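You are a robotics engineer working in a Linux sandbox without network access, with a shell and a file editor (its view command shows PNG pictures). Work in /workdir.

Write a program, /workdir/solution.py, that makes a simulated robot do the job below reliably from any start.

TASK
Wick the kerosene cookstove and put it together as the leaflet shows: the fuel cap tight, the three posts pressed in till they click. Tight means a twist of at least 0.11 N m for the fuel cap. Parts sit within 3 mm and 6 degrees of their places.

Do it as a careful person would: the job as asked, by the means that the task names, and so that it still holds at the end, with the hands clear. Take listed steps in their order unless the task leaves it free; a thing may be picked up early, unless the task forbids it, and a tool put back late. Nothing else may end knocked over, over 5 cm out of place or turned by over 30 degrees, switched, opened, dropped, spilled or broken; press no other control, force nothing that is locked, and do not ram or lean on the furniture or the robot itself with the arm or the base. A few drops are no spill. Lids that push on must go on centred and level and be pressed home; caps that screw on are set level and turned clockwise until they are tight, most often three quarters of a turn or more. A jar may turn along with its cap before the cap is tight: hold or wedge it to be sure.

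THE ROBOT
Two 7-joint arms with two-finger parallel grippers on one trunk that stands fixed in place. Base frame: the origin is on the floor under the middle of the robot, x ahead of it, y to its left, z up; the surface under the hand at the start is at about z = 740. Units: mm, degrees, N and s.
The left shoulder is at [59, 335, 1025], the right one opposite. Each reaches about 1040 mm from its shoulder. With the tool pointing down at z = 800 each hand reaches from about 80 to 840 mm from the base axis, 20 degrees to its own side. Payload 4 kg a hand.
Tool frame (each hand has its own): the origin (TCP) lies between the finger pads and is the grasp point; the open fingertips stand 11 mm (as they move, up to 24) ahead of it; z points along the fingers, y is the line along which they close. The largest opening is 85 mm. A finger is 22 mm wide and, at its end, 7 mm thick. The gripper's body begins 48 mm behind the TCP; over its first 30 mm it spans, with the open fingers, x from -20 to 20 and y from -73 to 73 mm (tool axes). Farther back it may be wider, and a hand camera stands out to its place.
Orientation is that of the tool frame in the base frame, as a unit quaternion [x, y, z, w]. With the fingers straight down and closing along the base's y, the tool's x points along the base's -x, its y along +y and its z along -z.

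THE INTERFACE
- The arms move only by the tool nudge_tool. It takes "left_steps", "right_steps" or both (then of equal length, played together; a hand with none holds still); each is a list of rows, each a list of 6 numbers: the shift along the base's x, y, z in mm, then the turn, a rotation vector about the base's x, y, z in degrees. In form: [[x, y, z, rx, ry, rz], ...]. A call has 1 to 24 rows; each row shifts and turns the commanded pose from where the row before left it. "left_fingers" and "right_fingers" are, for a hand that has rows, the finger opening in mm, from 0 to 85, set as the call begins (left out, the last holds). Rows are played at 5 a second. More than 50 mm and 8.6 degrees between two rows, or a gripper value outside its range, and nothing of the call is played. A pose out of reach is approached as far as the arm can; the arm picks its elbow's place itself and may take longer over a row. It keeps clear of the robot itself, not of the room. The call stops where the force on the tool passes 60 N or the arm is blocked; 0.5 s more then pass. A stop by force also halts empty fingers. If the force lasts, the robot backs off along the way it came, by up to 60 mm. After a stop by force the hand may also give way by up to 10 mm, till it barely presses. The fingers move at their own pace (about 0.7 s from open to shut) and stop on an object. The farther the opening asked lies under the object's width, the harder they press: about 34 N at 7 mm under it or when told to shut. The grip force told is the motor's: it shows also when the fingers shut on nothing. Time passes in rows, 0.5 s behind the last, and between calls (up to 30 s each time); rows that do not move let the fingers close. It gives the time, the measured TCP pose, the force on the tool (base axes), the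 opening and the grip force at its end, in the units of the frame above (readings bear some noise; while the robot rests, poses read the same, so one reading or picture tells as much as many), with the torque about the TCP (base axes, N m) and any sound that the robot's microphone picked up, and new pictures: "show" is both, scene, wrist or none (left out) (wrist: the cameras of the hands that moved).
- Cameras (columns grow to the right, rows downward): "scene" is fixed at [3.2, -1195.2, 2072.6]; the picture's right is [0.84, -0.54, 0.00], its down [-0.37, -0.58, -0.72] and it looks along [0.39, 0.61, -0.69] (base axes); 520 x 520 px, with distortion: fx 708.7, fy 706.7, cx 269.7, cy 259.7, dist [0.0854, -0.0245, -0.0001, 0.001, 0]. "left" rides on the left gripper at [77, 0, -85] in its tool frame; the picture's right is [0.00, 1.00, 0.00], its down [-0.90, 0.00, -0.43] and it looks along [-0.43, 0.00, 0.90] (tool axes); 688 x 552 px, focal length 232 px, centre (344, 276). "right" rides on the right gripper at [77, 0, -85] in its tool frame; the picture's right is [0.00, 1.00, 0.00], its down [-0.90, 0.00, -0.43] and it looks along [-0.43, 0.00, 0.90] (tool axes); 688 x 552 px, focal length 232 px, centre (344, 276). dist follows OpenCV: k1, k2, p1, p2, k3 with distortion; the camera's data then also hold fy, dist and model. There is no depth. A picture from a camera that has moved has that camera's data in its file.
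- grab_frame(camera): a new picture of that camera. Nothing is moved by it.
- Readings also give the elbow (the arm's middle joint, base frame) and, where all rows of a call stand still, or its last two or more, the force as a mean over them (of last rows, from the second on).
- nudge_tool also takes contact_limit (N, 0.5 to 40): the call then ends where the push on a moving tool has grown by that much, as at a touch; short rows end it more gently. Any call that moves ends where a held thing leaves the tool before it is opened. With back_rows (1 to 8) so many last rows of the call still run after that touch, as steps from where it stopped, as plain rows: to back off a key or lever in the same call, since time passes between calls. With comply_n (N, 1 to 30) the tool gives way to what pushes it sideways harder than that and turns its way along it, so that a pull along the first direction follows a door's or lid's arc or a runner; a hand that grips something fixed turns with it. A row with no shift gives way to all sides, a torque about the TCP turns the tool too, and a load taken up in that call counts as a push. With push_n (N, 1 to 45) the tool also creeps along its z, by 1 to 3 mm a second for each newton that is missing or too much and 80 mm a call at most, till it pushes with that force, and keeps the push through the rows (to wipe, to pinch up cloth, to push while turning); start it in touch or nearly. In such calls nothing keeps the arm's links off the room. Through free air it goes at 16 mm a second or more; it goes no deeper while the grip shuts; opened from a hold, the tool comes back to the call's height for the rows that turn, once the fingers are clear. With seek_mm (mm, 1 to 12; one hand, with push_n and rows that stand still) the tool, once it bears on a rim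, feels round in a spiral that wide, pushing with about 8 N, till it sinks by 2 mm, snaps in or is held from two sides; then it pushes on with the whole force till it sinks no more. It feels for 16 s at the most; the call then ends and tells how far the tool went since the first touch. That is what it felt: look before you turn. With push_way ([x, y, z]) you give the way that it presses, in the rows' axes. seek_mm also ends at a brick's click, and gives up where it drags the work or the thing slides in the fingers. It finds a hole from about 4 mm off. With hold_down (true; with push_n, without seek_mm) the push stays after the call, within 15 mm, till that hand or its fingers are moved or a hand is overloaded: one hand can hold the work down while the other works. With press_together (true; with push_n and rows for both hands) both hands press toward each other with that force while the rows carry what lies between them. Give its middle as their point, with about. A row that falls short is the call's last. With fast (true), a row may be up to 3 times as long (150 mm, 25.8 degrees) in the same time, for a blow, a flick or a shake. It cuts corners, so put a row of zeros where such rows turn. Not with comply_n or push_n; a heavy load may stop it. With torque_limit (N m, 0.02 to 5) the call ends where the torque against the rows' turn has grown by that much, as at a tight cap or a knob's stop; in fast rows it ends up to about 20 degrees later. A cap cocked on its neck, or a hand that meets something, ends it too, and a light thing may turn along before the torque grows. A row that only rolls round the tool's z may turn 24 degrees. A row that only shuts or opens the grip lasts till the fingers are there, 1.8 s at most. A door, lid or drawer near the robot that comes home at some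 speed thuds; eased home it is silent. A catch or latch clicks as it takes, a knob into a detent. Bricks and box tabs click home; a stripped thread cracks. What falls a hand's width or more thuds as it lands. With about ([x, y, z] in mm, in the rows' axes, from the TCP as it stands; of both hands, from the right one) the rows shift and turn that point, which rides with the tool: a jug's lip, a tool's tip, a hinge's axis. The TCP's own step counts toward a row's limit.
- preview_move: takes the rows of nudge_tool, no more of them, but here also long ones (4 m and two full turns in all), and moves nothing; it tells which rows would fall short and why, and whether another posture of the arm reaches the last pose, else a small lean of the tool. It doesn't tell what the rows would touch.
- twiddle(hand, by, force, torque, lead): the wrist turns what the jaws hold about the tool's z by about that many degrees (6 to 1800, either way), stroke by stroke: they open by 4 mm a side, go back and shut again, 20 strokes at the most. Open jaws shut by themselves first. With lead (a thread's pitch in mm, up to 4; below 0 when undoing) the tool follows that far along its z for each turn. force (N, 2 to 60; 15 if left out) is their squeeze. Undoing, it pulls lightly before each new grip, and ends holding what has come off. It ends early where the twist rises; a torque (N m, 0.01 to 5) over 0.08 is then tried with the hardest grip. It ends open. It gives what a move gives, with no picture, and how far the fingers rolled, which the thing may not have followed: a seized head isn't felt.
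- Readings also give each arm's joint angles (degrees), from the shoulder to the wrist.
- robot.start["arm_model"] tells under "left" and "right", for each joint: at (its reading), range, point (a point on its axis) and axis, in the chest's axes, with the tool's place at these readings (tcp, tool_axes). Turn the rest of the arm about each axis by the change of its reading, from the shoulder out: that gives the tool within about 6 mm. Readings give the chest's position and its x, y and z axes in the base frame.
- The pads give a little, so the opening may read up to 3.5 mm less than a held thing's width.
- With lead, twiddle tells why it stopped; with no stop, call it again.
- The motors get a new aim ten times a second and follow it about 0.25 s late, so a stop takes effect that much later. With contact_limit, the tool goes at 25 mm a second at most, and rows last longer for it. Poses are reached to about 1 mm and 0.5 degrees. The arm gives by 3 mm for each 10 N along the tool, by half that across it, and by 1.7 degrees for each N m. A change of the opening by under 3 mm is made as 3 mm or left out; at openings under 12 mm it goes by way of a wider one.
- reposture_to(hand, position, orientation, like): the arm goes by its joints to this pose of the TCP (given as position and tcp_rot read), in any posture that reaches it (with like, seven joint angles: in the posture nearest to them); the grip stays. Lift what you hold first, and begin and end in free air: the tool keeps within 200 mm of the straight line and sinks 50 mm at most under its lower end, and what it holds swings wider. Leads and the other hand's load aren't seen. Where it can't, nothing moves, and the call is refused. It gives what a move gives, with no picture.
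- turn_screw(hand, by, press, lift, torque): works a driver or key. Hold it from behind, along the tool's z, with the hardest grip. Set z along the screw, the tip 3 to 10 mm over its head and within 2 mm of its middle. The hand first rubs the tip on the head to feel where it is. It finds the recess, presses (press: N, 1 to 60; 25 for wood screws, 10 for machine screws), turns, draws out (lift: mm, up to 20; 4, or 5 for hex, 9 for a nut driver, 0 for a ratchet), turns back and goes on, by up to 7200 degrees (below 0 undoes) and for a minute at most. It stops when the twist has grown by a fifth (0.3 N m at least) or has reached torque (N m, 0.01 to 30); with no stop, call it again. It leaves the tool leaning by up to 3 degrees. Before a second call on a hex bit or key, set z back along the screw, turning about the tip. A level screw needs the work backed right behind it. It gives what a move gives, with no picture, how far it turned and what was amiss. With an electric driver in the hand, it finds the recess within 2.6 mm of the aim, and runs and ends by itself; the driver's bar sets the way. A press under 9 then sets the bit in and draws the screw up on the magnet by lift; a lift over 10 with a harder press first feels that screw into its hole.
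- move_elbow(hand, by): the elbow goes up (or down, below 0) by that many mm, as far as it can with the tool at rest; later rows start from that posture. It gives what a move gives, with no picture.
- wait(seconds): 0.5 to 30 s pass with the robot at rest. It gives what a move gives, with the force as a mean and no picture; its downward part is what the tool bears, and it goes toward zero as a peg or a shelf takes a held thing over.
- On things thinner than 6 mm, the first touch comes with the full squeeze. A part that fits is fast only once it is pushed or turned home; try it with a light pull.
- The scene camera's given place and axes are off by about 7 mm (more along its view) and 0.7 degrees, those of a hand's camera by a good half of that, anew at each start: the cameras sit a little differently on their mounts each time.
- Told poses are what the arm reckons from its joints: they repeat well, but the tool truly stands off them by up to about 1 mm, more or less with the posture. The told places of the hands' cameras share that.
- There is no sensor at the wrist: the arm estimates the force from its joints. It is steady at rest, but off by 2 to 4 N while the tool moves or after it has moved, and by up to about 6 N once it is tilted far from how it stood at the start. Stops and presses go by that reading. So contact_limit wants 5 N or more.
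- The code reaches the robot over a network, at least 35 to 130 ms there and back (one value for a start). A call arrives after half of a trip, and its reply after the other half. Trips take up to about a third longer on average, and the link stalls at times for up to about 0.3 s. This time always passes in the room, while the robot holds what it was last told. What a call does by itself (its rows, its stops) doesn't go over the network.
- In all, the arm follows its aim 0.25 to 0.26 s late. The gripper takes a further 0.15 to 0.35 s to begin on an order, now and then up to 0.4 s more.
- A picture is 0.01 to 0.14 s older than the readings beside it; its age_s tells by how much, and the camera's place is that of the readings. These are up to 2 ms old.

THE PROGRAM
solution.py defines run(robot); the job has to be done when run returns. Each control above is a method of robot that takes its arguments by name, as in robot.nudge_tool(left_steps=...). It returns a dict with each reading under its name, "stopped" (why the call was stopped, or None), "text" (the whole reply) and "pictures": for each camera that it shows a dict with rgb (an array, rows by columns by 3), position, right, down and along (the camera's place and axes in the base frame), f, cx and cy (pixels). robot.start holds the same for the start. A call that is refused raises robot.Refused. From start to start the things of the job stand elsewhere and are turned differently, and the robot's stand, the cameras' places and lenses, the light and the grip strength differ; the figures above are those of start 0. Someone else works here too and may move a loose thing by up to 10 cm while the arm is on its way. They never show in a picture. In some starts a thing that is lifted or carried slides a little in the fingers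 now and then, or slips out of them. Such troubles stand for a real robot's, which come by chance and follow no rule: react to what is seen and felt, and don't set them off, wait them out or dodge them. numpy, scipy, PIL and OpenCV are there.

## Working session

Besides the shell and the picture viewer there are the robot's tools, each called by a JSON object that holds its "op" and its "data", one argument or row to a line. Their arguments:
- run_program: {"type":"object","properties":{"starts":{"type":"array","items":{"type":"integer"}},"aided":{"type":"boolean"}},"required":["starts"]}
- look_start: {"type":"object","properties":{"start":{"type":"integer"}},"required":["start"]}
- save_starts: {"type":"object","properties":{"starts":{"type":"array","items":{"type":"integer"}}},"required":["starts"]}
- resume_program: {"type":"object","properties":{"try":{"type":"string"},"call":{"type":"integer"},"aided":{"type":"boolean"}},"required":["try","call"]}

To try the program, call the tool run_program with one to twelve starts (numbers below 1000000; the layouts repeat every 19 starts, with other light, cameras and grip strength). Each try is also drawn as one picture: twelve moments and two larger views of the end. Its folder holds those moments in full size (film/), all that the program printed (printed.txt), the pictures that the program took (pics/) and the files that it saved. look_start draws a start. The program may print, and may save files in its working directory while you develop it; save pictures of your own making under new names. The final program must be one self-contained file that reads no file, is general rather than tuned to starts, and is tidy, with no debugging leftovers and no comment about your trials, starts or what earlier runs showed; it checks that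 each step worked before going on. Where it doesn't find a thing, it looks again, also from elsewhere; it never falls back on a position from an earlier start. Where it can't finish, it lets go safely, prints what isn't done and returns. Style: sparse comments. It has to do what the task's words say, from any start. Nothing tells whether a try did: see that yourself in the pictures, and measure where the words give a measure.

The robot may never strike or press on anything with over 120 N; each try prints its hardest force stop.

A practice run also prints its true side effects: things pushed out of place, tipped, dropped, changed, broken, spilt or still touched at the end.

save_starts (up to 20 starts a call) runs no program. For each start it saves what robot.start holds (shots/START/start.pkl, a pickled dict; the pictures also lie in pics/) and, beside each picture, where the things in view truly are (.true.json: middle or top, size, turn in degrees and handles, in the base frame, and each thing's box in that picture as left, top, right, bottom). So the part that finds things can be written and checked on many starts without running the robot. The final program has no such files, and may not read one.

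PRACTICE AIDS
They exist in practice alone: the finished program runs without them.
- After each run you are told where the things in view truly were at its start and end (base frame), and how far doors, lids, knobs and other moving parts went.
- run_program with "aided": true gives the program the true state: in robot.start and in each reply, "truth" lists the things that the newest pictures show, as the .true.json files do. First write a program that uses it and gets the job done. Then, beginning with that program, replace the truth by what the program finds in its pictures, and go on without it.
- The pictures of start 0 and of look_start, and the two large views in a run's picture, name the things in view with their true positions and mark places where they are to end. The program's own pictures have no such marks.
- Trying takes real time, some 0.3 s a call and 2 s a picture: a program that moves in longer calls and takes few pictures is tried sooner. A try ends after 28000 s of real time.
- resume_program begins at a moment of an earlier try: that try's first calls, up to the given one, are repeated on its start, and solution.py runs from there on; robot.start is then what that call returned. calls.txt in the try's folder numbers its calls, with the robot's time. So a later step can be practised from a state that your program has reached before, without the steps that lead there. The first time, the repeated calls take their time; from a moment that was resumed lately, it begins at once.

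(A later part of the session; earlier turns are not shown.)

```bash
cd /workdir && cat src/d_arm.py src/f_plan.py src/h_run.py src/z_dev.py
```

```text
# ---------------------------------------------------------------- the arms

SHOULDER = np.array([60, -330, 1025.0])
UPPER_ARM, FOREARM, WRIST_TO_TCP = 420.8, 314.3, 309.4
MIRROR = {"left": np.array([1, -1.0, 1]), "right": np.ones(3)}
DOWN = tool_axes(0, 0)

# What a hand holds, with its pose in the tool frame.
Load = namedtuple("Load", "shape pose grasp")


def riding_points(opening, load):
    return np.concatenate([hand_points(opening)] + ([load.pose(load.shape.skin[::5])] if load else []))


def raised(tool, points, ceiling):
    """The tool, lifted as far as needed for the points that ride with it to be over the ceiling."""
    return tool + UP * max(0, ceiling - tool(points)[:, 2].min())


def wrapped(degrees):
    return (degrees + 180) % 360 - 180


def joint_angles(side, tool):
    """The posture with the elbow at its highest, or None out of reach."""
    p, x, z = np.array([tool.p, tool.R[:, 0], tool.axis]) * MIRROR[side]
    wrist = p - WRIST_TO_TCP * z - SHOULDER
    span = norm(wrist)
    if not 270 < span < 722:
        return None
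    aim = wrist / span
    cos = (UPPER_ARM ** 2 + span ** 2 - FOREARM ** 2) / (2 * UPPER_ARM * span)
    upper = aim * cos + unit(UP - aim * aim[2]) * np.sqrt(1 - cos ** 2)
    fore = (wrist - UPPER_ARM * upper) / FOREARM
    hinge, knuckle = unit(np.cross(UP, aim)), unit(np.cross(fore, z))

    def between(a, b, axis):
        return np.degrees(np.arctan2(np.cross(a, b) @ axis, a @ b))

    return np.array([bearing(aim), between(UP, upper, hinge), 0, between(upper, fore, hinge),
                     -between(hinge, knuckle, fore), between(fore, z, knuckle), -between(np.cross(z, knuckle), x, z)])


def strain(side, tool):
    """0 for an easy posture, about 1 near a limit or a singularity, infinite beyond."""
    q = joint_angles(side, tool)
    if q is None:
        return np.inf
    shares = np.clip([(65 - q[3]) / 38, (q[3] - 115) / 22, (45 - q[5]) / 27, (q[5] - 95) / 17,
                      (abs(q[4]) - 60) / 70, (abs(q[6]) - 70) / 85], 0, None)
    return np.inf if shares.max() > 1 else float(shares @ shares)


class Rig:
    """The robot with its newest readings."""

    def __init__(self, robot):
        self.robot, self.reading, self.sounds = robot, dict(robot.start), ""
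        self.arms = {side: Arm(self, side) for side in SIDES}

    def call(self, name, **arguments):
        try:
            reply = getattr(self.robot, name)(**arguments)
        except self.robot.Refused as refusal:
            raise Trouble(f"a call was refused ({refusal})") from refusal
        self.reading.update(reply)
        self.sounds += str(reply.get("heard", ""))
        return reply


class Arm:
    def __init__(self, rig, side):
        self.rig, self.side, self.load = rig, side, None
        self.shoulder = SHOULDER * MIRROR[side]
        self.aim = self.pose
        self.mount = self.pose.inv @ View(rig.reading["pictures"][side]).told

    def read(self, name):
        return np.array(self.rig.reading[f"{self.side}_{name}"], float)

    @property
    def pose(self):
        return Pose(self.read("position"), Rotation.from_quat(self.read("tcp_rot")).as_matrix())

    @property
    def opening(self):
        return float(self.read("opening"))

    def heading_to(self, point):
        return bearing(point - self.shoulder)

    def view(self):
        return View(self.rig.call("grab_frame", camera=self.side)["pictures"][self.side], self)

    def play(self, rows, fingers=None, **options):
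        """Tells whether the rows ran to their end, and keeps track of the commanded pose."""
        if fingers is not None:
            options[f"{self.side}_fingers"] = float(np.clip(fingers, 0, 85))
        rows = np.array(rows, float)
        for chunk in np.split(rows, range(24, len(rows), 24)):
            stopped = self.rig.call("nudge_tool", **{f"{self.side}_steps": chunk.tolist()}, **options)["stopped"]
            for row in chunk:
                self.aim = Pose(self.aim.p + row[:3], turn(row[3:]) @ self.aim.R)
            dev('aim', (self.pose.p - self.aim.p).round(1), rotvec(self.pose.R @ self.aim.R.T).round(1), quiet=True)
            if stopped or "push_n" in options:
                self.aim = self.pose
            elif chunk.any() and self.at(self.aim, 2.5, 2):
                self.aim = self.aim.toward(self.pose, 0.35)
            if self.load and self.opening < max(1.0, self.load.grasp.width - 5):
                shape, self.load = self.load.shape, None
                raise Slipped(f"the {shape.name} slipped out of the hand", shape, self.pose.p)
            if stopped:
                return False
        return True

    def grip(self, opening):
        return self.play([np.zeros(6)], opening)

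    def follow(self, *poses, stride=40, **options):
        """Moves in straight lines through the poses."""
        rows, last = [], self.aim
        for pose in poses:
            step = np.r_[pose.p - last.p, rotvec(pose.R @ last.R.T)]
            count = int(max(norm(step[:3]) / stride, norm(step[3:]) / 7.5)) + 1
            rows += [step / count] * count
            last = pose
        return self.play(rows, **options)

    def at(self, pose, distance, degrees):
        return norm(self.pose.p - pose.p) < distance and norm(rotvec(pose.R @ self.pose.R.T)) < degrees

    def settle(self, pose):
        for _ in range(2):
            if not self.at(pose, 0.8, 0.4):
                self.follow(pose)

    def arc(self, goal):
        """Poses on the straight way to goal, rolling the way round that the last joint allows."""
        def split(tool):
            swing = rotvec(along(tool.p, -tool.axis).R)
            return swing, bearing(turn(-swing) @ tool.R[:, 0])

        start, sign = self.pose, MIRROR[self.side][1]
        (swing0, roll0), (swing1, roll1) = split(start), split(goal)
        near0 = self.heading_to(start.p) + sign * self.read("joint angles")[6]
        near1 = self.heading_to(goal.p) + sign * joint_angles(self.side, goal)[6]
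        roll0, roll1 = near0 + wrapped(roll0 - near0), near1 + wrapped(roll1 - near1)
        count = int(max(norm(goal.p - start.p) / 38, np.hypot(norm(swing1 - swing0), roll1 - roll0) / 7)) + 1
        return [Pose(start.p + s * (goal.p - start.p),
                     turn(swing0 + s * (swing1 - swing0)) @ turn(UP * (roll0 + s * (roll1 - roll0))) @ DOWN)
                for s in np.arange(1, count + 1) / count]

    def raise_elbow(self):
        q = joint_angles(self.side, self.pose)
        if q is not None and SHOULDER[2] + UPPER_ARM * np.cos(np.radians(q[1])) > self.read("elbow")[2] + 12:
            self.rig.call("move_elbow", hand=self.side, by=300)

    def aloft(self, tool, ceiling):
        """The pose, lifted over the ceiling and leaning outward as far as it takes to be in reach there."""
        hinge, riding = unit(np.cross(tool.p - self.shoulder, UP)), riding_points(self.opening, self.load)
        for lean in range(0, 61, 4):
            pose = raised(tool.turned(hinge * lean, tool.p), riding, ceiling)
            q = joint_angles(self.side, pose)
            if q is not None and q[3] > 27:
                return pose
        raise Trouble("a pose is out of reach")

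    def fly(self, goal, ceiling, fingers=None):
        """Goes to the pose over goal without sinking under the ceiling, and ends in the planned posture."""
        goal = self.aloft(goal, ceiling)
        self.follow(*(self.aloft(pose, ceiling) for pose in self.arc(goal)), fingers=fingers)
        self.raise_elbow()
        planned = joint_angles(self.side, goal)
        if not self.at(goal, 8, 3):
            self.follow(goal)
        if not self.at(goal, 8, 3) or np.abs(self.read("joint angles") - planned)[[3, 5, 6]].max() > 70:
            self.rig.call("reposture_to", hand=self.side, position=goal.p.tolist(), like=planned.tolist(),
                          orientation=Rotation.from_matrix(goal.R).as_quat().tolist())
            self.aim = self.pose
        if not self.at(goal, 8, 3):
            raise Trouble(f"the {self.side} arm did not get where it should")


# ---------------------------------------------------------------- choosing how to hold a part

Grasp = namedtuple("Grasp", "pose width opening cost")
Move = namedtuple("Move", "cost arm grasp pick put")
LOOK_BACK, ELBOW_ROOM, STEEPEST = 55.0, 40.0, 63.0


def pinch(pitch, low, width, opening, past=None, wall=0.0, cost=0.0):
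    """A grasp in the part's frame. The fingers lean by pitch, end low over the foot and reach past the axis."""
    sin, cos = abs(np.sin(np.radians(pitch))), np.cos(np.radians(pitch))
    past = 11 + 4 * sin if past is None else past
    tip = Pose((np.copysign(past - 11 * cos, pitch) if pitch else 0, wall, low + 11 * sin), tool_axes(0, pitch))
    return Grasp(tip @ Pose(-UP * tip_reach(width)), width, opening, cost + (pitch / 45) ** 2 + 0.3 * (pitch < 0))


def moved(grasp, change):
    return grasp._replace(pose=change @ grasp.pose)


def end_for_end(shape):
    return Pose(UP * shape.height, turn(X * 180))


LEANS, STEEP = (0, 15, 28, 40), (45, 58, -45, -58)
GRASPS = {
    CAP: [pinch(a, low, 30, 46, cost=low / 20) for a in LEANS for low in (3, 7)]
    + [moved(pinch(a, 3, 30, 46, past=12), change) for a in STEEP for change in (Pose(), end_for_end(CAP))],
    WICK: [pinch(a, 41.5, 8, 24) for a in LEANS] + [pinch(a, 34, 8, 24, past=2.6, cost=1) for a in STEEP],
    NARROW: [pinch(a, low, 55, 74, cost=low / 25) for a in LEANS for low in (42, 54)]
    + [pinch(a, 36, 55, 74, cost=2) for a in STEEP],
    SPREADER: [pinch(a, 11, 14, 32) for a in LEANS + (50, 58, -15, -28)],
    WIDE: [pinch(a, low, 3.8, 20, wall=wall, cost=(low - 62) / 12)
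           for a in (0, 14, 26, 36) for low in (62, 67, 73) for wall in (-45.3, 45.3)],
    CASING: [pinch(a, 83, 3.8, 20, wall=wall) for a in (0, 12, 22, 32) for wall in (-57, 57)],
    POST: [pinch(a, 98 + a / 6, 13.6, 30) for a in LEANS]
    + [pinch(a, 70, 13.6, 30, past=5, cost=1) for a in STEEP],
    RING: [moved(pinch(a, 5.5, 6.9, 26, cost=way / 300), spin(LUGS[0]) @ Pose(X * 52) @ spin(way))
           for a in (0, 12, 24, 34) for way in (0, 180)],
}


def on_shoulder(grasp):
    """The pinch of a post's pin that leans like grasp and bears on the shoulder with the fingers' lowest edge."""
    x, _, z = grasp.pose.axis
    return pinch(round(np.degrees(np.arctan2(x, -z))), POST_SHOULDER + 1, 7, 22, past=-22 * z)


def back(tool, distance=LOOK_BACK):
    return tool @ Pose(-UP * distance)


def released(grasp):
    return min(grasp.opening, max(grasp.width + 8, 13))


class Planner:
    """Weighs the ways to work on one thing by the arms' postures and by the room round the hand."""

    def __init__(self, bench, arms, thing, failed=()):
        self.bench, self.arms, self.thing, self.failed = bench, arms, thing, failed
        self.clouds = {}
        for arm, other in (arms, arms[::-1]):
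            parked = bench.parking[other.side](grid((-90, -90, -420), (90, 90, 30), 30).reshape(-1, 3))
            self.clouds[arm] = np.concatenate([bench.cloud(but=thing), parked])

    def crowding(self, arm, tool, opening, sweep=0.0):
        """0 with room to spare, 1 at the least room allowed, infinite beyond; the hand comes from sweep back."""
        boxes = hand_boxes(opening)
        corners = tool(hand_points(opening))
        over_floor = (corners[:, 2] - self.bench.floor(corners)).reshape(-1, 8).min(1)
        boxes[:, 4] -= sweep
        q = tool.inv(self.clouds[arm])
        q = q[(np.abs(q[:, 0]) < 120) & (np.abs(q[:, 1]) < 100) & (q[:, 2] < 45) & (q[:, 2] > -460)]
        apart = norm(np.maximum(boxes[:, None, ::2] - q, q - boxes[:, None, 1::2]).clip(0)).min(1, initial=99)
        fingers = np.arange(len(boxes)) < 4
        least, ample = np.where(fingers, 0.7, 4), np.where(fingers, 5, 16)
        worst = ((ample - np.minimum(apart, over_floor + 0.3)) / (ample - least)).max()
        return np.inf if worst > 1 else max(worst, 0) ** 2

    def effort(self, arm, tool, riding, ceiling):
        """The strain of working at the pose, of looking at it and of lifting things away from it."""
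        if 180 - tool.tilt > STEEPEST:
            return np.inf
        across = MIRROR[arm.side][1] * (tool.p - self.bench.stove.pose.p)[1]
        total = strain(arm.side, tool) + (max(0, across) / 200) ** 2
        for pose in (back(tool), raised(tool, riding, ceiling)):
            if total < np.inf:
                total += strain(arm.side, pose) / 2
        return total

    def options(self, arm, grasp, poses):
        """(effort, pose) for each turn of each pose about its own axis, the easiest first."""
        shape, rated = self.thing.shape, []
        riding = riding_points(grasp.width, Load(shape, grasp.pose.inv, grasp))
        for pose in poses:
            ceiling = self.bench.ceiling(pose.p, shape.radius + ELBOW_ROOM, self.thing)
            turns = range(0, 360, 120) if shape is RING else bearing(pose.R[2]) + np.arange(0, 360, 15)
            rated += [(self.effort(arm, p @ grasp.pose, riding, ceiling), p) for p in (pose @ spin(a) for a in turns)]
        return sorted((option for option in rated if option[0] < np.inf), key=lambda option: option[0])

    def roomiest(self, arm, grasp, options, limit, picking=False):
        """The cheapest option under limit. To pick, the hand comes along its axis; else it goes straight up or down."""
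        best, opening = None, grasp.opening if picking else released(grasp)
        for effort, pose in options:
            if effort >= limit:
                break
            tool = pose @ grasp.pose
            cost = effort + 1.5 * self.crowding(arm, tool, opening, LOOK_BACK * picking)
            if cost < limit and all(self.crowding(arm, tool + UP * h, opening) < np.inf for h in (20, 55)):
                limit, best = cost, pose
        return (limit, best) if best else (np.inf, None)

    def putting(self, arm, targets):
        """The best of the targets for what the arm holds, or None."""
        grasp = arm.load.grasp
        return self.roomiest(arm, grasp, self.options(arm, grasp, targets), np.inf)[1]

    def move(self, targets, start=None, limit=99):
        """The best way to take the thing to one of the targets, or None. Pick and put are poses of the thing."""
        shape, start, best = self.thing.shape, start or self.thing.pose, Move(limit, *[None] * 4)
        stances = [start] + [start @ end_for_end(shape)] * (shape in REVERSIBLE)
        for grasp in sorted(GRASPS[shape], key=lambda grasp: grasp.cost):
            for arm in self.arms:
                picks = grasp.cost < best.cost and self.options(arm, grasp, stances)
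                puts = picks and self.options(arm, grasp, targets)
                if puts:
                    base = grasp.cost + 0.4 * arm.at(self.bench.parking[arm.side], 15, 8)
                    base += 0.7 * sum(move.arm is arm and move.grasp is grasp for move in self.failed)
                    spare = best.cost - base
                    put_cost, put = self.roomiest(arm, grasp, puts, spare - picks[0][0])
                    pick_cost, pick = self.roomiest(arm, grasp, picks, spare - put_cost, picking=True)
                    if pick:
                        best = Move(base + pick_cost + put_cost, arm, grasp, pick, put)
        return best if best.arm else None

    def laying(self, target):
        """The best way to lay the thing on its side so that a second move can take it to target, or None."""
        shape, best, limit = self.thing.shape, None, 99
        on_side = Pose(UP * shape.radius, turn(Y * 90)) @ Pose(-shape.middle)
        for spot in self.bench.free_spots(self.thing):
            for pose in (Pose(spot) @ spin(a) @ on_side for a in range(0, 360, 30)):
                first = self.move([pose], limit=limit - 2)
                second = first and self.move([target], pose, limit - first.cost)
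                if second:
                    best, limit = first, first.cost + second.cost
        return best


def run(robot):
    job, todo = Job(robot), list(STEPS)
    try:
        job.survey()
        while todo:
            job.do(todo[0])
            todo.pop(0)
    except (Trouble, Hopeless) as reason:
        print(f"Stopped: {reason}. Not done: {', '.join(seat.shape.name for seat in todo)}.")
    try:
        if job.bench:
            job.let_go()
            job.park(*job.arms)
    except Trouble as trouble:
        print(f"The hands are not parked: {trouble}.")


import pickle, time
from PIL import Image
_JOB = []; _init = Job.__init__
def _devinit(self, robot): _init(self, robot); _JOB[:] = [self]
Job.__init__ = _devinit
_N = [0]; _RIG = []
_view, _call = Arm.view, Rig.call
def _devview(self):
    v = _view(self); _N[0] += 1; v.n = _N[0]
    pic = self.rig.reading['pictures'][self.side]
    d = {k: x for k, x in pic.items() if k != 'rgb'}
    d.update(side=self.side, p=v.tool.p, R=v.tool.R, opening=v.opening, mount=(self.mount.p, self.mount.R), truth=self.rig.reading.get('truth'), call=self.rig.__dict__.get('n', 0))
    ld = self.load; job = _JOB[0] if _JOB else None
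    d['load'] = ld and (ld.shape.name, ld.pose.p, ld.pose.R, ld.grasp.width)
    if job and job.bench: d['things'] = [(t.shape.name, t.pose.p, t.pose.R, t.fitted) for t in job.bench.things]; d['stove'] = (job.stoves[self].p, job.stoves[self].R)
    pickle.dump(d, open(f'v{_N[0]:03d}.pkl', 'wb')); Image.fromarray(v.rgb).save(f'v{_N[0]:03d}.png', compress_level=1)
    log('view', _N[0], self.side)
    return v
def log(*a):
    with open('log.txt', 'a') as f: print(*a, file=f)
def _devcall(self, name, **a):
    _RIG[:] = [self]; t = time.time(); r = _call(self, name, **a); self.n = self.__dict__.get('n', 0) + 1
    h = a.get('hand') or ('left' if 'left_steps' in a else 'right')
    if name not in ('grab_frame',):
        extra = [l[:150] for l in r['text'].split('\n') if not l.startswith(('left_', 'right_', 'chest', 'time', 'left joints', 'right joints'))]
        opts = {k: v for k, v in a.items() if not k.endswith('steps') and k not in ('hand', 'position', 'orientation', 'like')}
        log(self.n, name[:5], h[0], len(a.get(h + '_steps', [])), opts or '', 't', r.get('time'), f'({time.time() - t:.1f})', r.get(h + '_position'), 'F', r.get(h + '_ft_force'), 'T', r.get(h + '_ft_torque'), 'o', r.get(h + '_opening'), 'q', [int(x) for x in r.get(h + '_joint angles', [])], extra or '')
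    return r
Arm.view, Rig.call = _devview, _devcall
def fmt(P): return f'{P.p.round(1)} ax{P.axis.round(3)} yaw{bearing(P.R[:, 0]):.1f}'
def dev(*a, quiet=False): log('#-' if quiet else '##', *a)
NAMES = {WICK: 'cotton wick'}
def versus(shape, pose):
    """estimate minus truth"""
    c = pose(shape.middle); L = [t for t in _RIG[0].reading.get('truth') or [] if t['name'] == NAMES.get(shape, shape.name)]
    if not L: return '-'
    t = min(L, key=lambda t: norm(c - t['centre']))
    return f"err{(c - t['centre']).round(1)} tilt {pose.tilt:.1f}/{t['tilt']}"
```

```bash
cd /workdir && cat lg.sh calls.sh vw.py && ./lg.sh 019_start60 | head -80
```

```text
#!/bin/bash
# lg.sh run [from-regex] : dev notes, wicks left out
grep '^##\|^view' runs/$1/log.txt | awk '/^view/{v=$2;next}{print v, $0}' | sed -n "/${2:-plan}/,\$p" | sed 's/## //; s/flame sleeve//; s/  */ /g; s/\[ /[/g' | cut -c1-${W:-150}
#!/bin/bash
# calls.sh run viewA viewB
sed -n "/^view $2 /,/^view $3 /p" runs/$1/log.txt | grep -v '^## \(load\|stove\)' | sed "s/{'contact_limit': 7.0}/CL/; s/ ([0-9.]*)//; s/ T \[[^]]*\]//; s/ q \[[^]]*\]//; s/nudge //; s/(.* hand): //; s/_fingers//; s/, / /g" | cut -c1-${W:-110}
import sys
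from PIL import Image
import numpy as np
# vw.py run:n[:x0,y0,x1,y1] ...
ims=[]
for a in sys.argv[1:]:
    p=a.split(':'); im=Image.open(f'/workdir/runs/{p[0]}/v{int(p[1]):03d}.png'); box=tuple(map(int,p[2].split(','))) if len(p)>2 else (174,130,514,470)
    im=Image.fromarray((255*(np.array(im)/255.)**.75).astype(np.uint8)).crop(box); S=440/im.height; ims.append(im.resize((int(im.width*S),440),Image.BICUBIC))
c=3; rows=[ims[i:i+c] for i in range(0,len(ims),c)]
M=Image.new('RGB',(max(sum(i.width for i in r) for r in rows),440*len(rows)))
for j,r in enumerate(rows):
    x=0
    for i in r: M.paste(i,(x,440*j)); x+=i.width
M.save('/workdir/v/a.png')
19 plan fuel cap None
19 detour fuel cap right 3.5 [604.6 -578.3 754.7] ax[0.5 0.866 0. ] yaw-16.0
20 again fuel cap 0.48 [-0.2 1.1 0. ] err[-0.4 -0.3 0. ] tilt 180.0/180
20 DROP fuel cap
24 search fuel cap [0.74 0.74 0.74 0.74]
24 plan fuel cap ('right', 0.2, 0)
25 again fuel cap 0.57 [1.3 -0.3 0. ] err[0.7 -0.4 0. ] tilt 0.0/0
26 load fuel cap nominal err[0.8 0.7 0. ] tilt 0.3/0
26 fit 0.50/24 err[0.9 0.8 0.5] tilt 0.3/0
26 stove 0.67/147 [0.3 -0.1 0. ]
26 lower fuel cap [0. 0. 0.] [0.6 -0.2 -0.5]
27 seated 0.66/41 [0.4 -0.4 0.1] 1.6 err[0. 0.5 1. ] tilt 0.0/0
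27 twists 12 [0. -0.01 0.05 -0.02 0.08 0.09 0.02 0.06 0.05 0.04 0.04 0.07] [0.06 0.1 0.16 0.12 0.4 0.3 0.3 ]
28 cap 0.59 [0. 0.3 -0.6] err[0. 0.8 -0.6] tilt 0.0/0
28 plan wick ('right', 0.8, 15)
29 again wick in its holder 0.57 [0.4 0.3 0. ] err[-0.2 0.4 0. ] tilt 0.0/0
29 DROP wick
33 search wick [0.81 0.34 0.34 0.25]
33 plan wick ('right', 4.6, 45)
34 again wick 0.52 [-0. 0.2 -0.7] err[-0.5 -0.6 -0.3] tilt 91.5/90
35 load wick nominal err[-0.2 1. -0. ] tilt 0.2/2
35 stove 0.79/48 [-0.7 0.9 0. ]
35 lower wick [0. 0. 0.] [-0.2 0.3 1.9]
36 plan wick ('right', 1.1, 0)
37 again wick in its holder 0.61 [0.9 0.4 0. ] err[0.3 0.2 0. ] tilt 0.0/0
37 DROP wick
41 search wick [0.42 0.42]
41 plan wick None
45 search wick [0.48 0.47 0.38]
45 plan wick None
49 search wick [0.49 0.48]
53 search wick [0.4 0.38 0.36 0.35]
53 plan wick ('left', 1.4, 28)
54 again wick in its holder 0.65 [0. 0.1 0. ] err[-0.5 0.1 0. ] tilt 0.0/0
55 load wick nominal err[0.4 -0.2 -0.6] tilt 0.0/1
55 stove 0.86/102 [0.2 0.2 0. ]
55 lower wick [0. 0. 0.] [0.1 -0. -0.5]
56 plan wick ('left', 0.6, 15)
57 again wick in its holder 0.60 [0.2 -0.2 0. ] err[-0.3 -0.3 0. ] tilt 0.0/0
58 load wick nominal err[-0.2 0.6 0.4] tilt 0.2/1
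58 stove 0.80/142 [-0.4 0.3 0. ]
58 lower wick [0. 0. 0.] [0.2 0.1 0. ]
59 plan wick ('left', 1.5, 15)
60 again wick in its holder 0.55 [0. -0.1 0. ] err[-0.4 -0.1 0. ] tilt 0.0/0
61 load wick nominal err[-0.5 -0.6 0.1] tilt 0.3/0
61 stove 0.88/118 [-0.1 -0.3 0. ]
61 lower wick [0. 0. 0.] [-0.2 -0.2 0.2]
62 plan wick None
66 search wick [0.38 0.35 0.22]
70 search wick [0.39 0.31]
74 search wick []
77 search wick [0.48 0.28]
77 plan wick None
81 search wick [0.64 0.41 0.41]
81 plan wick None
85 search wick [0.64 0.38 0.37]
85 plan wick None
89 search wick [0.42 0.42 0.33 0.33]
89 plan wick None
93 search wick [0.41 0.41 0.32]
93 plan wick None
97 search wick [0.43 0.42 0.38 0.33]
97 plan wick None
101 search wick [0.64 0.24]
105 search wick [0.39 0.26]
105 plan wick None
109 search wick [0.4 0.4]
113 search wick [0.25 0.22 0.22]
117 search wick []
120 search wick [0.55 0.26]
120 plan wick None
124 search wick [0.39]
128 search wick [0.43 0.25]
132 search wick []
135 search wick [0.54 0.54]
135 plan wick ('left', 0.7, 15)
136 again wick in its holder 0.69 [0. 0.3 0. ] err[-0.3 -0.4 0. ] tilt 0.0/0
137 load wick nominal err[0.8 -0.8 0.2] tilt 0.1/0
137 stove 0.81/149 [-0.2 -0. 0. ]
137 lower wick [0. 0. 0.] [0.4 -0.3 -0.1]
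```

```bash
cd /workdir && cat src/b_view.py src/c_find.py
```

```text
# ---------------------------------------------------------------- pictures

class View:
    """One picture. A hand camera's view has the tool's pose, and a mount that calibration corrects."""

    def __init__(self, picture, arm=None):
        self.rgb, self.arm = picture["rgb"], arm
        self.focal = np.array([picture["f"], picture.get("fy", picture["f"])])
        self.centre = np.array([picture["cx"], picture["cy"]])
        self.dist = picture.get("dist")
        self.told = Pose(picture["position"], np.c_[picture["right"], picture["down"], picture["along"]])
        self.tool, self.opening = (arm.pose, arm.opening) if arm else (None, None)
        self.screens = []

    @property
    def camera(self):
        return self.tool @ self.arm.mount if self.arm else self.told

    def pixels(self, q):
        """Where points given in the camera's frame show."""
        xy = q[..., :2] / np.maximum(q[..., 2:], 1.0)
        if self.dist is not None:
            r2 = np.minimum((xy ** 2).sum(-1, keepdims=True), 1.0)
            xy = xy * (1 + self.dist[0] * r2 + self.dist[1] * r2 ** 2)
        return xy * self.focal + self.centre

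    def project(self, points):
        return self.pixels(self.camera.inv(points))

    def shows(self, point):
        """Whether the point is in plain sight, from not too far aside."""
        return sample(self.free, self.project(point[None]))[0] > 0.5 and angle(self.camera.p - point, UP) < 45

    @cached_property
    def image(self):
        return cv2.GaussianBlur(self.rgb.astype(np.float32), (0, 0), 0.6)

    @cached_property
    def tones(self):
        """Log red and log blue over green, and log brightness."""
        red, green, blue = np.log(cv2.GaussianBlur(self.rgb.astype(np.float32), (0, 0), 0.9) + 6).transpose(2, 0, 1)
        return np.dstack([red - green, blue - green, (red + green + blue) / 3])

    @cached_property
    def marks(self):
        """How red each pixel is, and how much paler than its surroundings, from 0 to 1."""
        red, blue, light = self.tones.transpose(2, 0, 1)
        pale = cv2.morphologyEx(light.copy(), cv2.MORPH_TOPHAT, np.ones((15, 15), np.uint8))
        return np.clip(np.dstack([(red + 0.7 * np.minimum(blue, 0) - 0.35) / 0.35, (pale - 0.15) / 0.35]), 0, 1)

    @cached_property
    def free(self):
        """1 where the own gripper is not in the way."""
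        mask = np.ones(self.rgb.shape[:2], np.uint8)
        mask[:2] = mask[-2:] = mask[:, :2] = mask[:, -2:] = 0
        if self.arm:
            for box in hand_boxes(self.opening)[:14]:
                corners = self.pixels(self.arm.mount.inv(box_corners(box)))
                cv2.fillConvexPoly(mask, cv2.convexHull(np.rint(corners).astype(np.int32)), 0)
        return cv2.erode(mask, np.ones((3, 3), np.uint8)).astype(np.float32)


def sample(image, uv):
    """The image at any array of pixel places; 0 outside it."""
    flat = np.clip(uv, -9, 2000).reshape(-1, 2).astype(np.float32)
    rows = -(-max(len(flat), 1) // 1024)
    grid = np.resize(flat, (rows, 1024, 2)) if len(flat) else np.zeros((1, 1, 2), np.float32)
    values = cv2.remap(image, grid, None, cv2.INTER_LINEAR)
    return values.reshape((-1,) + image.shape[2:])[:len(flat)].reshape(uv.shape[:-1] + image.shape[2:])


# ---------------------------------------------------------------- fitting shapes to edges

Match = namedtuple("Match", "points normals found weights")


class Fit(namedtuple("Fit", "pose support count")):
    @property
    def evidence(self):
        """Edges found count for the pose, edges missed against it."""
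        return (self.support - 0.3) * self.count


def match_edges(view, shape, seen, reach):
    """Looks for the picture's edge across each point of the shape's outline; seen is its pose to the camera."""
    points, tangents = shape.outline(seen.inv.p)
    q = seen(points)
    uv = view.pixels(q)
    keep = (q[:, 2] > 20) & (sample(view.free, uv) > 0.99)
    for other, pose in view.screens:
        if other is not shape:
            to_other = pose.inv @ view.camera
            keep &= ~other.hides(to_other(q), to_other.p)
    points, uv = points[keep], uv[keep]
    run = unit(view.pixels(seen(points + 0.5 * tangents[keep])) - uv)
    normals = run[:, ::-1] * (1, -1)
    steps = np.arange(-np.ceil(2 * reach) - 6, np.ceil(2 * reach) + 7) / 2
    spots = uv[:, None] + normals[:, None] * steps[:, None]
    strip = sum(sample(view.image, spots + k * run[:, None]) for k in (-1, 0, 1)) / 3
    # Smoothing merges the two sides of a thin rim into one edge.
    slope = gaussian_filter1d(norm(strip[:, 2:] - strip[:, :-2]), 1.5, axis=1, mode="nearest")[:, 4:-4]
    level = gaussian_filter1d(strip.mean(-1), 2, axis=1)[:, 6:-6] + 25
    before, at, after = slope[:, :-2], slope[:, 1:-1], slope[:, 2:]
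    contrast = np.clip((at - 1.8) / level / 0.085, 0, None)
    strength = np.where((at >= before) & (at > after), contrast / np.sqrt(1 + contrast ** 2), 0)
    strength *= sample(view.free, spots[:, 6:-6]) > 0.5
    steps = steps[6:-6]
    best = np.arange(len(uv)), np.argmax(strength * np.exp(-0.5 * (steps / reach) ** 2), 1)
    bend = np.minimum(before[best] - 2 * at[best] + after[best], -1e-6)
    offset = steps[best[1]] + np.clip(0.25 * (before[best] - after[best]) / bend, -0.25, 0.25)
    return Match(points, normals, uv + normals * offset[:, None], strength[best])


def misses(view, match, seen):
    return ((view.pixels(seen(match.points)) - match.found) * match.normals).sum(1)


def solve(layout, spreads, reaches):
    """Finds the parameters for which the (view, shape, pose to camera) terms of layout lie on edges."""
    spreads = np.array(spreads, float)
    x = np.zeros(len(spreads))
    for reach in reaches:
        matches = [match_edges(*term, reach) for term in layout(x)]
        weights = np.concatenate([m.weights for m in matches])

        def residuals(at):
            return np.concatenate([misses(view, m, seen) for (view, _, seen), m in zip(layout(at), matches)])

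        r = residuals(x)
        J = np.stack([(residuals(x + 0.05 * e) - r) / 0.05 for e in np.eye(len(x))], 1)
        step = np.zeros(len(x))
        for scale in (0.7 * reach, 0.4 * reach, 0.3 * reach):
            w = weights / (1 + ((r + J @ step) / scale) ** 2) ** 2 / max(1.0, 0.4 * reach) ** 2
            step = -np.linalg.solve(J.T @ (J * w[:, None]) + np.diag(spreads ** -2), J.T @ (w * r) + x / spreads ** 2)
        x = x + step
    return x


def support(shape, pose, views):
    """The share of the visible outline that lies on edges, and how many of its points are visible."""
    hits = []
    for view in views:
        seen = view.camera.inv @ pose
        match = match_edges(view, shape, seen, 1.5)
        hits.append(match.weights * np.exp(-0.5 * (misses(view, match, seen) / 0.8) ** 2))
    hits = np.concatenate(hits)
    return hits.sum() / (len(hits) + 5), len(hits)


def fit(shape, pose, views, spreads, reaches=(6, 4, 3, 2, 1.5), axes=np.eye(3), about=None):
    """Refines a pose; spreads are the shifts along and the turns about the axes that it may take."""
    spreads = np.array(spreads, float)
    loose = spreads > 0
    about = pose(shape.middle) if about is None else about
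    cameras = [view.camera.inv for view in views]

    def posed(x):
        change = np.zeros(6)
        change[loose] = x
        return pose.turned(axes @ change[3:], about) + axes @ change[:3]

    def layout(x):
        now = posed(x)
        return [(view, shape, camera @ now) for view, camera in zip(views, cameras)]

    best = posed(solve(layout, spreads[loose], reaches))
    return Fit(best, *support(shape, best, views))


def best_fit(shape, poses, views, *arguments, **options):
    return max((fit(shape, pose, views, *arguments, **options) for pose in poses), key=lambda found: found.evidence)


def calibrate(arm, stove, views):
    """Corrects the camera's mount from several views of the stove. Gives the stove's pose."""
    shifts = grid((-12, -12, 0), (12, 12, 0), 6).reshape(-1, 3)
    seems = [best_fit(STOVE, [stove + s for s in shifts], [view], (6, 6, 6, 0, 0, 0), (4, 3, 2, 1.5)).pose.p - stove.p
             for view in views]
    effects = [np.c_[-view.camera.R, X, Y] for view in views]
    rough = np.linalg.lstsq(np.concatenate(effects), np.concatenate(seems), rcond=None)[0]

    def unpack(x):
        return (arm.mount @ Pose(rough[:3] + x[:3], turn(x[3:6])),
                stove @ spin(x[8]) + (*(rough[3:] + x[6:8]), 0))

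    def layout(x):
        mount, place = unpack(x)
        return [(view, STOVE, ((view.tool + shift) @ mount).inv @ place)
                for view, shift in zip(views, x[9:].reshape(-1, 3))]

    spreads = [5] * 3 + [0.5] * 3 + [5] * 3 + [0.15] * 3 * len(views)
    arm.mount, stove = unpack(solve(layout, spreads, (3, 2.5, 2, 1.5, 1.5)))
    return stove


# ---------------------------------------------------------------- finding things

def spot_stove(views):
    """The tank's rough middle: a ring of deep green round something that is not green."""
    cell = 5
    places = grid((250, -550, BOARD_Z + TANK_TOP), (1050, 550, BOARD_Z + TANK_TOP), cell)[:, :, 0]
    radius = norm(grid((-160, -160), (160, 160), cell))
    zones = [((radius > a) & (radius < b)).astype(np.float32) for a, b in ((72, 106), (-1, 45), (135, 160))]
    score = 0
    for view in views:
        uv = view.project(places)
        seen, tones = sample(view.free, uv), sample(view.tones, uv)
        green = -tones[..., 0] - 2 * np.maximum(tones[..., 1] - 0.05, 0)
        if seen.any():
            green = np.clip((green - np.median(green[seen > 0.5]) - 0.12) / 0.2, 0, 1) * seen
            ring, middle, around = (cv2.filter2D(green, -1, zone / zone.sum()) for zone in zones)
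            score = score + (ring - 0.5 * middle - around) / len(views)
    best = np.unravel_index(np.argmax(score), score.shape)
    return places[best] - UP * TANK_TOP, score[best]


def fit_stove(middle, views):
    """The stove's pose near middle, turned whichever way fits best."""
    tries = [Pose(middle) @ spin(yaw) for yaw in range(0, 360, 15)]
    return best_fit(STOVE, tries, views, (9, 9, 6, 0, 0, 9), (7, 5, 3, 2, 1.5))


# The tilts at which a part may come to rest, and the points at which its colour leaves a mark.
RESTS = {CAP: (0, 30, 90, 150, 180), WICK: (90,), NARROW: (0, 16, 90), SPREADER: (0, 25, 150), WIDE: (0, 12, 90),
         CASING: (0, 10, 90), POST: (90, 80, 100), RING: (0, 180), STANDS[WICK]: (0,), STANDS[POST]: (0,)}
MARKS = {CAP: (0, polar(10, np.arange(0, 360, 45), 9)), WICK: (1, np.outer(np.arange(5, 56, 7), UP)),
         STANDS[WICK]: (1, np.outer(np.arange(33, 56, 5), UP))}


class EdgeMap:
    """The edges and marks of several views laid on level planes; they agree on the plane where they truly lie."""
    CELL, RISE = 2.5, 5.0

    def __init__(self, views, low, high):
        self.views, self.levels = views, {}
        self.places = grid((*low, 0), (*high, 0), self.CELL)[:, :, 0].astype(np.float32)

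    def level(self, k):
        """The cosine and sine of twice each cell's edge angle, scaled by the edge's strength, and the marks."""
        if k not in self.levels:
            z, size = k * self.RISE, self.places.shape[1::-1]
            total, weights = 0, 0.02
            for view in self.views:
                to_camera = view.camera.inv
                plane = np.c_[to_camera.R[:, 1::-1] * self.CELL, to_camera(self.places[0, 0] + UP * z)]
                warp = np.vstack([plane[:2] * view.focal[:, None] + np.outer(view.centre, plane[2]), plane[2]])
                tones, marks, free = (cv2.warpPerspective(image, warp, size, flags=cv2.WARP_INVERSE_MAP + 1)
                                      for image in (view.tones, view.marks, view.free))
                gx, gy = (cv2.Sobel(tones, -1, *order, ksize=1) for order in ((0, 1), (1, 0)))
                xx, yy, xy = (cv2.transform(a * b, np.ones((1, 3))) for a, b in ((gx, gx), (gy, gy), (gx, gy)))
                ray = self.places + np.float32(UP * z - view.camera.p)
                steep = ray[..., 2] ** 2 / np.einsum("ijk,ijk->ij", ray, ray)
                weight = cv2.erode(free, None) * steep ** 2 * (ray @ np.float32(view.camera.axis) > 0)
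                energy = xx + yy + 0.02
                total = total + weight * np.array([(xx - yy) / energy, 2 * xy / energy, *marks.transpose(2, 0, 1)])
                weights = weights + weight
            self.levels[k] = [cv2.GaussianBlur(layer, (0, 0), 0.7) for layer in total / weights]
        return self.levels[k]

    def gather(self, points, mixes):
        """For each cell, the sum over the points shifted there of the layers, mixed as each point asks."""
        total = np.zeros(self.places.shape[:2], np.float32)
        rows, columns = total.shape
        for (i, j, k), mix in zip(np.rint(points / (self.CELL, self.CELL, self.RISE)).astype(int), mixes.tolist()):
            source = np.s_[max(i, 0):rows + min(i, 0), max(j, 0):columns + min(j, 0)]
            target = np.s_[max(-i, 0):rows - max(i, 0), max(-j, 0):columns - max(j, 0)]
            for share, layer in zip(mix, self.level(k)):
                if share:
                    total[target] += share * layer[source]
        return total

    def score(self, shape, rest):
        """How well the shape fits at each cell; rest is its pose over the origin."""
        points, tangents = shape.outline(rest.inv(UP * 5000))
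        every = np.linspace(0, len(points) - 1, min(len(points), 70)).astype(int)
        tx, ty, _ = (tangents[every] @ rest.R.T).T
        score = self.gather(rest(points[every]), np.c_[ty * ty - tx * tx, -2 * tx * ty] / (tx @ tx + ty @ ty + 4))
        if shape in MARKS:
            layer, points = MARKS[shape]
            score = (score + self.gather(rest(points), np.tile(np.eye(4)[2 + layer], (len(points), 1)) / len(points))) / 2
        return score

    def peaks(self, shape, rests, allowed, count):
        """For each of the likeliest places of the shape, its likeliest poses there."""
        scores = np.array([self.score(shape, rest) for rest in rests])
        best = np.where(allowed, scores.max(0), -1)
        for _ in range(count):
            if best.max() <= 0:
                return
            near = norm(self.places - self.places[np.unravel_index(np.argmax(best), best.shape)]) < 16
            local, places = scores[:, near], self.places[near]
            good = [k for k in np.argsort(-local.max(1)) if local[k].max() > 0.6 * local.max()]
            good.sort(key=lambda k: not is_level(rests[k]))
            yield [rests[k] + places[np.argmax(local[k])] for k in good[:12]]
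            best[near] = -1


def resting(shape, floors):
    """The poses in which the shape may rest, with its middle over the origin."""
    turns = []
    for tilt in RESTS[shape]:
        if tilt % 180:
            step = 8 if shape in HOLDERS else 15 if tilt == 90 else 40
            turns += [turn(polar(tilt, a)) for a in range(0, 180 if tilt == 90 and shape in REVERSIBLE else 360, step)]
        else:
            turns += [turn(X * tilt) @ turn(UP * a) for a in range(0, 120 if shape is RING else 1, 10)]
    return [Pose(-(R @ shape.middle) * (1, 1, 0) + UP * (floor - (shape.skin @ R[2]).min()), R)
            for R in turns for floor in (floors if abs(R[2, 2]) % 1 < 1e-6 or R[2, 2] < 0 else floors[:1])]


def is_level(pose):
    return abs(pose.axis[2]) > 0.99999


def refit(shape, pose, views, reaches=(4, 3, 2, 1.5, 1.5)):
    """Refines a resting pose: a level one stays level and keeps its height."""
    yaw = 6 if shape is RING else 0
    if is_level(pose):
        return fit(shape, pose, views, (5, 5, 0, 0, 0, yaw), reaches)
    hinge = unit(np.cross(UP, pose.axis))
    axes = np.c_[hinge, np.cross(pose.axis, hinge), pose.axis]
    return fit(shape, pose, views, (5, 3, 4, 8, 8, yaw), reaches, axes)


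def is_plugged(mouth, views):
    """Whether a rod hides the dark hole at mouth."""
    spots = np.vstack([mouth, mouth + polar(10, np.arange(0, 360, 45))])
    light = np.array([sample(view.tones, view.project(spots))[:, 2] for view in views])
    dev('hole', np.round(np.median(light[:, 1:], 1) - light[:, 0], 2), quiet=True)
    return np.mean(np.median(light[:, 1:], 1) - light[:, 0]) < 0.65


def is_filled(holder, pose, views):
    return is_plugged(pose(UP * holder.height), views)


def colour_fits(shape, pose, views):
    """Whether the shape's colour shows. A post is a mirror and has none of its own."""
    if shape is STANDS[POST]:
        return is_filled(HOLDERS[POST], pose, views)
    if shape not in MARKS:
        return True
    layer, points = MARKS[shape]
    return np.mean([sample(view.marks, view.project(pose(points)))[:, layer].mean() for view in views]) > 0.3


def fit_shaken(shape, pose, view, spreads, axes, about):
    """Fits a part that may have sunk and tilted about the first two axes."""
    tilts = {(a * spreads[3], b * spreads[4], 0) for a in (-1, 0, 1) for b in (-1, 0, 1)}
    starts = [pose.turned(axes @ tilt, about) - UP * sunk for tilt in tilts for sunk in (0, 4)]
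    fits = [fit(shape, start, [view], spreads, reaches, axes, about)
            for start in starts for reaches in ((3, 2.5, 2, 1.5), (12, 9, 6, 4, 3, 2, 1.5))]

    def merit(found):
        change = norm(found.pose(shape.middle) - pose(shape.middle)) + angle(found.pose.axis, pose.axis)
        return found.support - 0.02 * change

    return max(fits, key=merit)


def nearest(views, point, count=4):
    """The views that show the point from closest by."""
    def distance(view):
        return norm(view.camera.p - point) / max(sample(view.free, view.project(point[None]))[0], 0.01)

    return sorted(views, key=distance)[:count]
```

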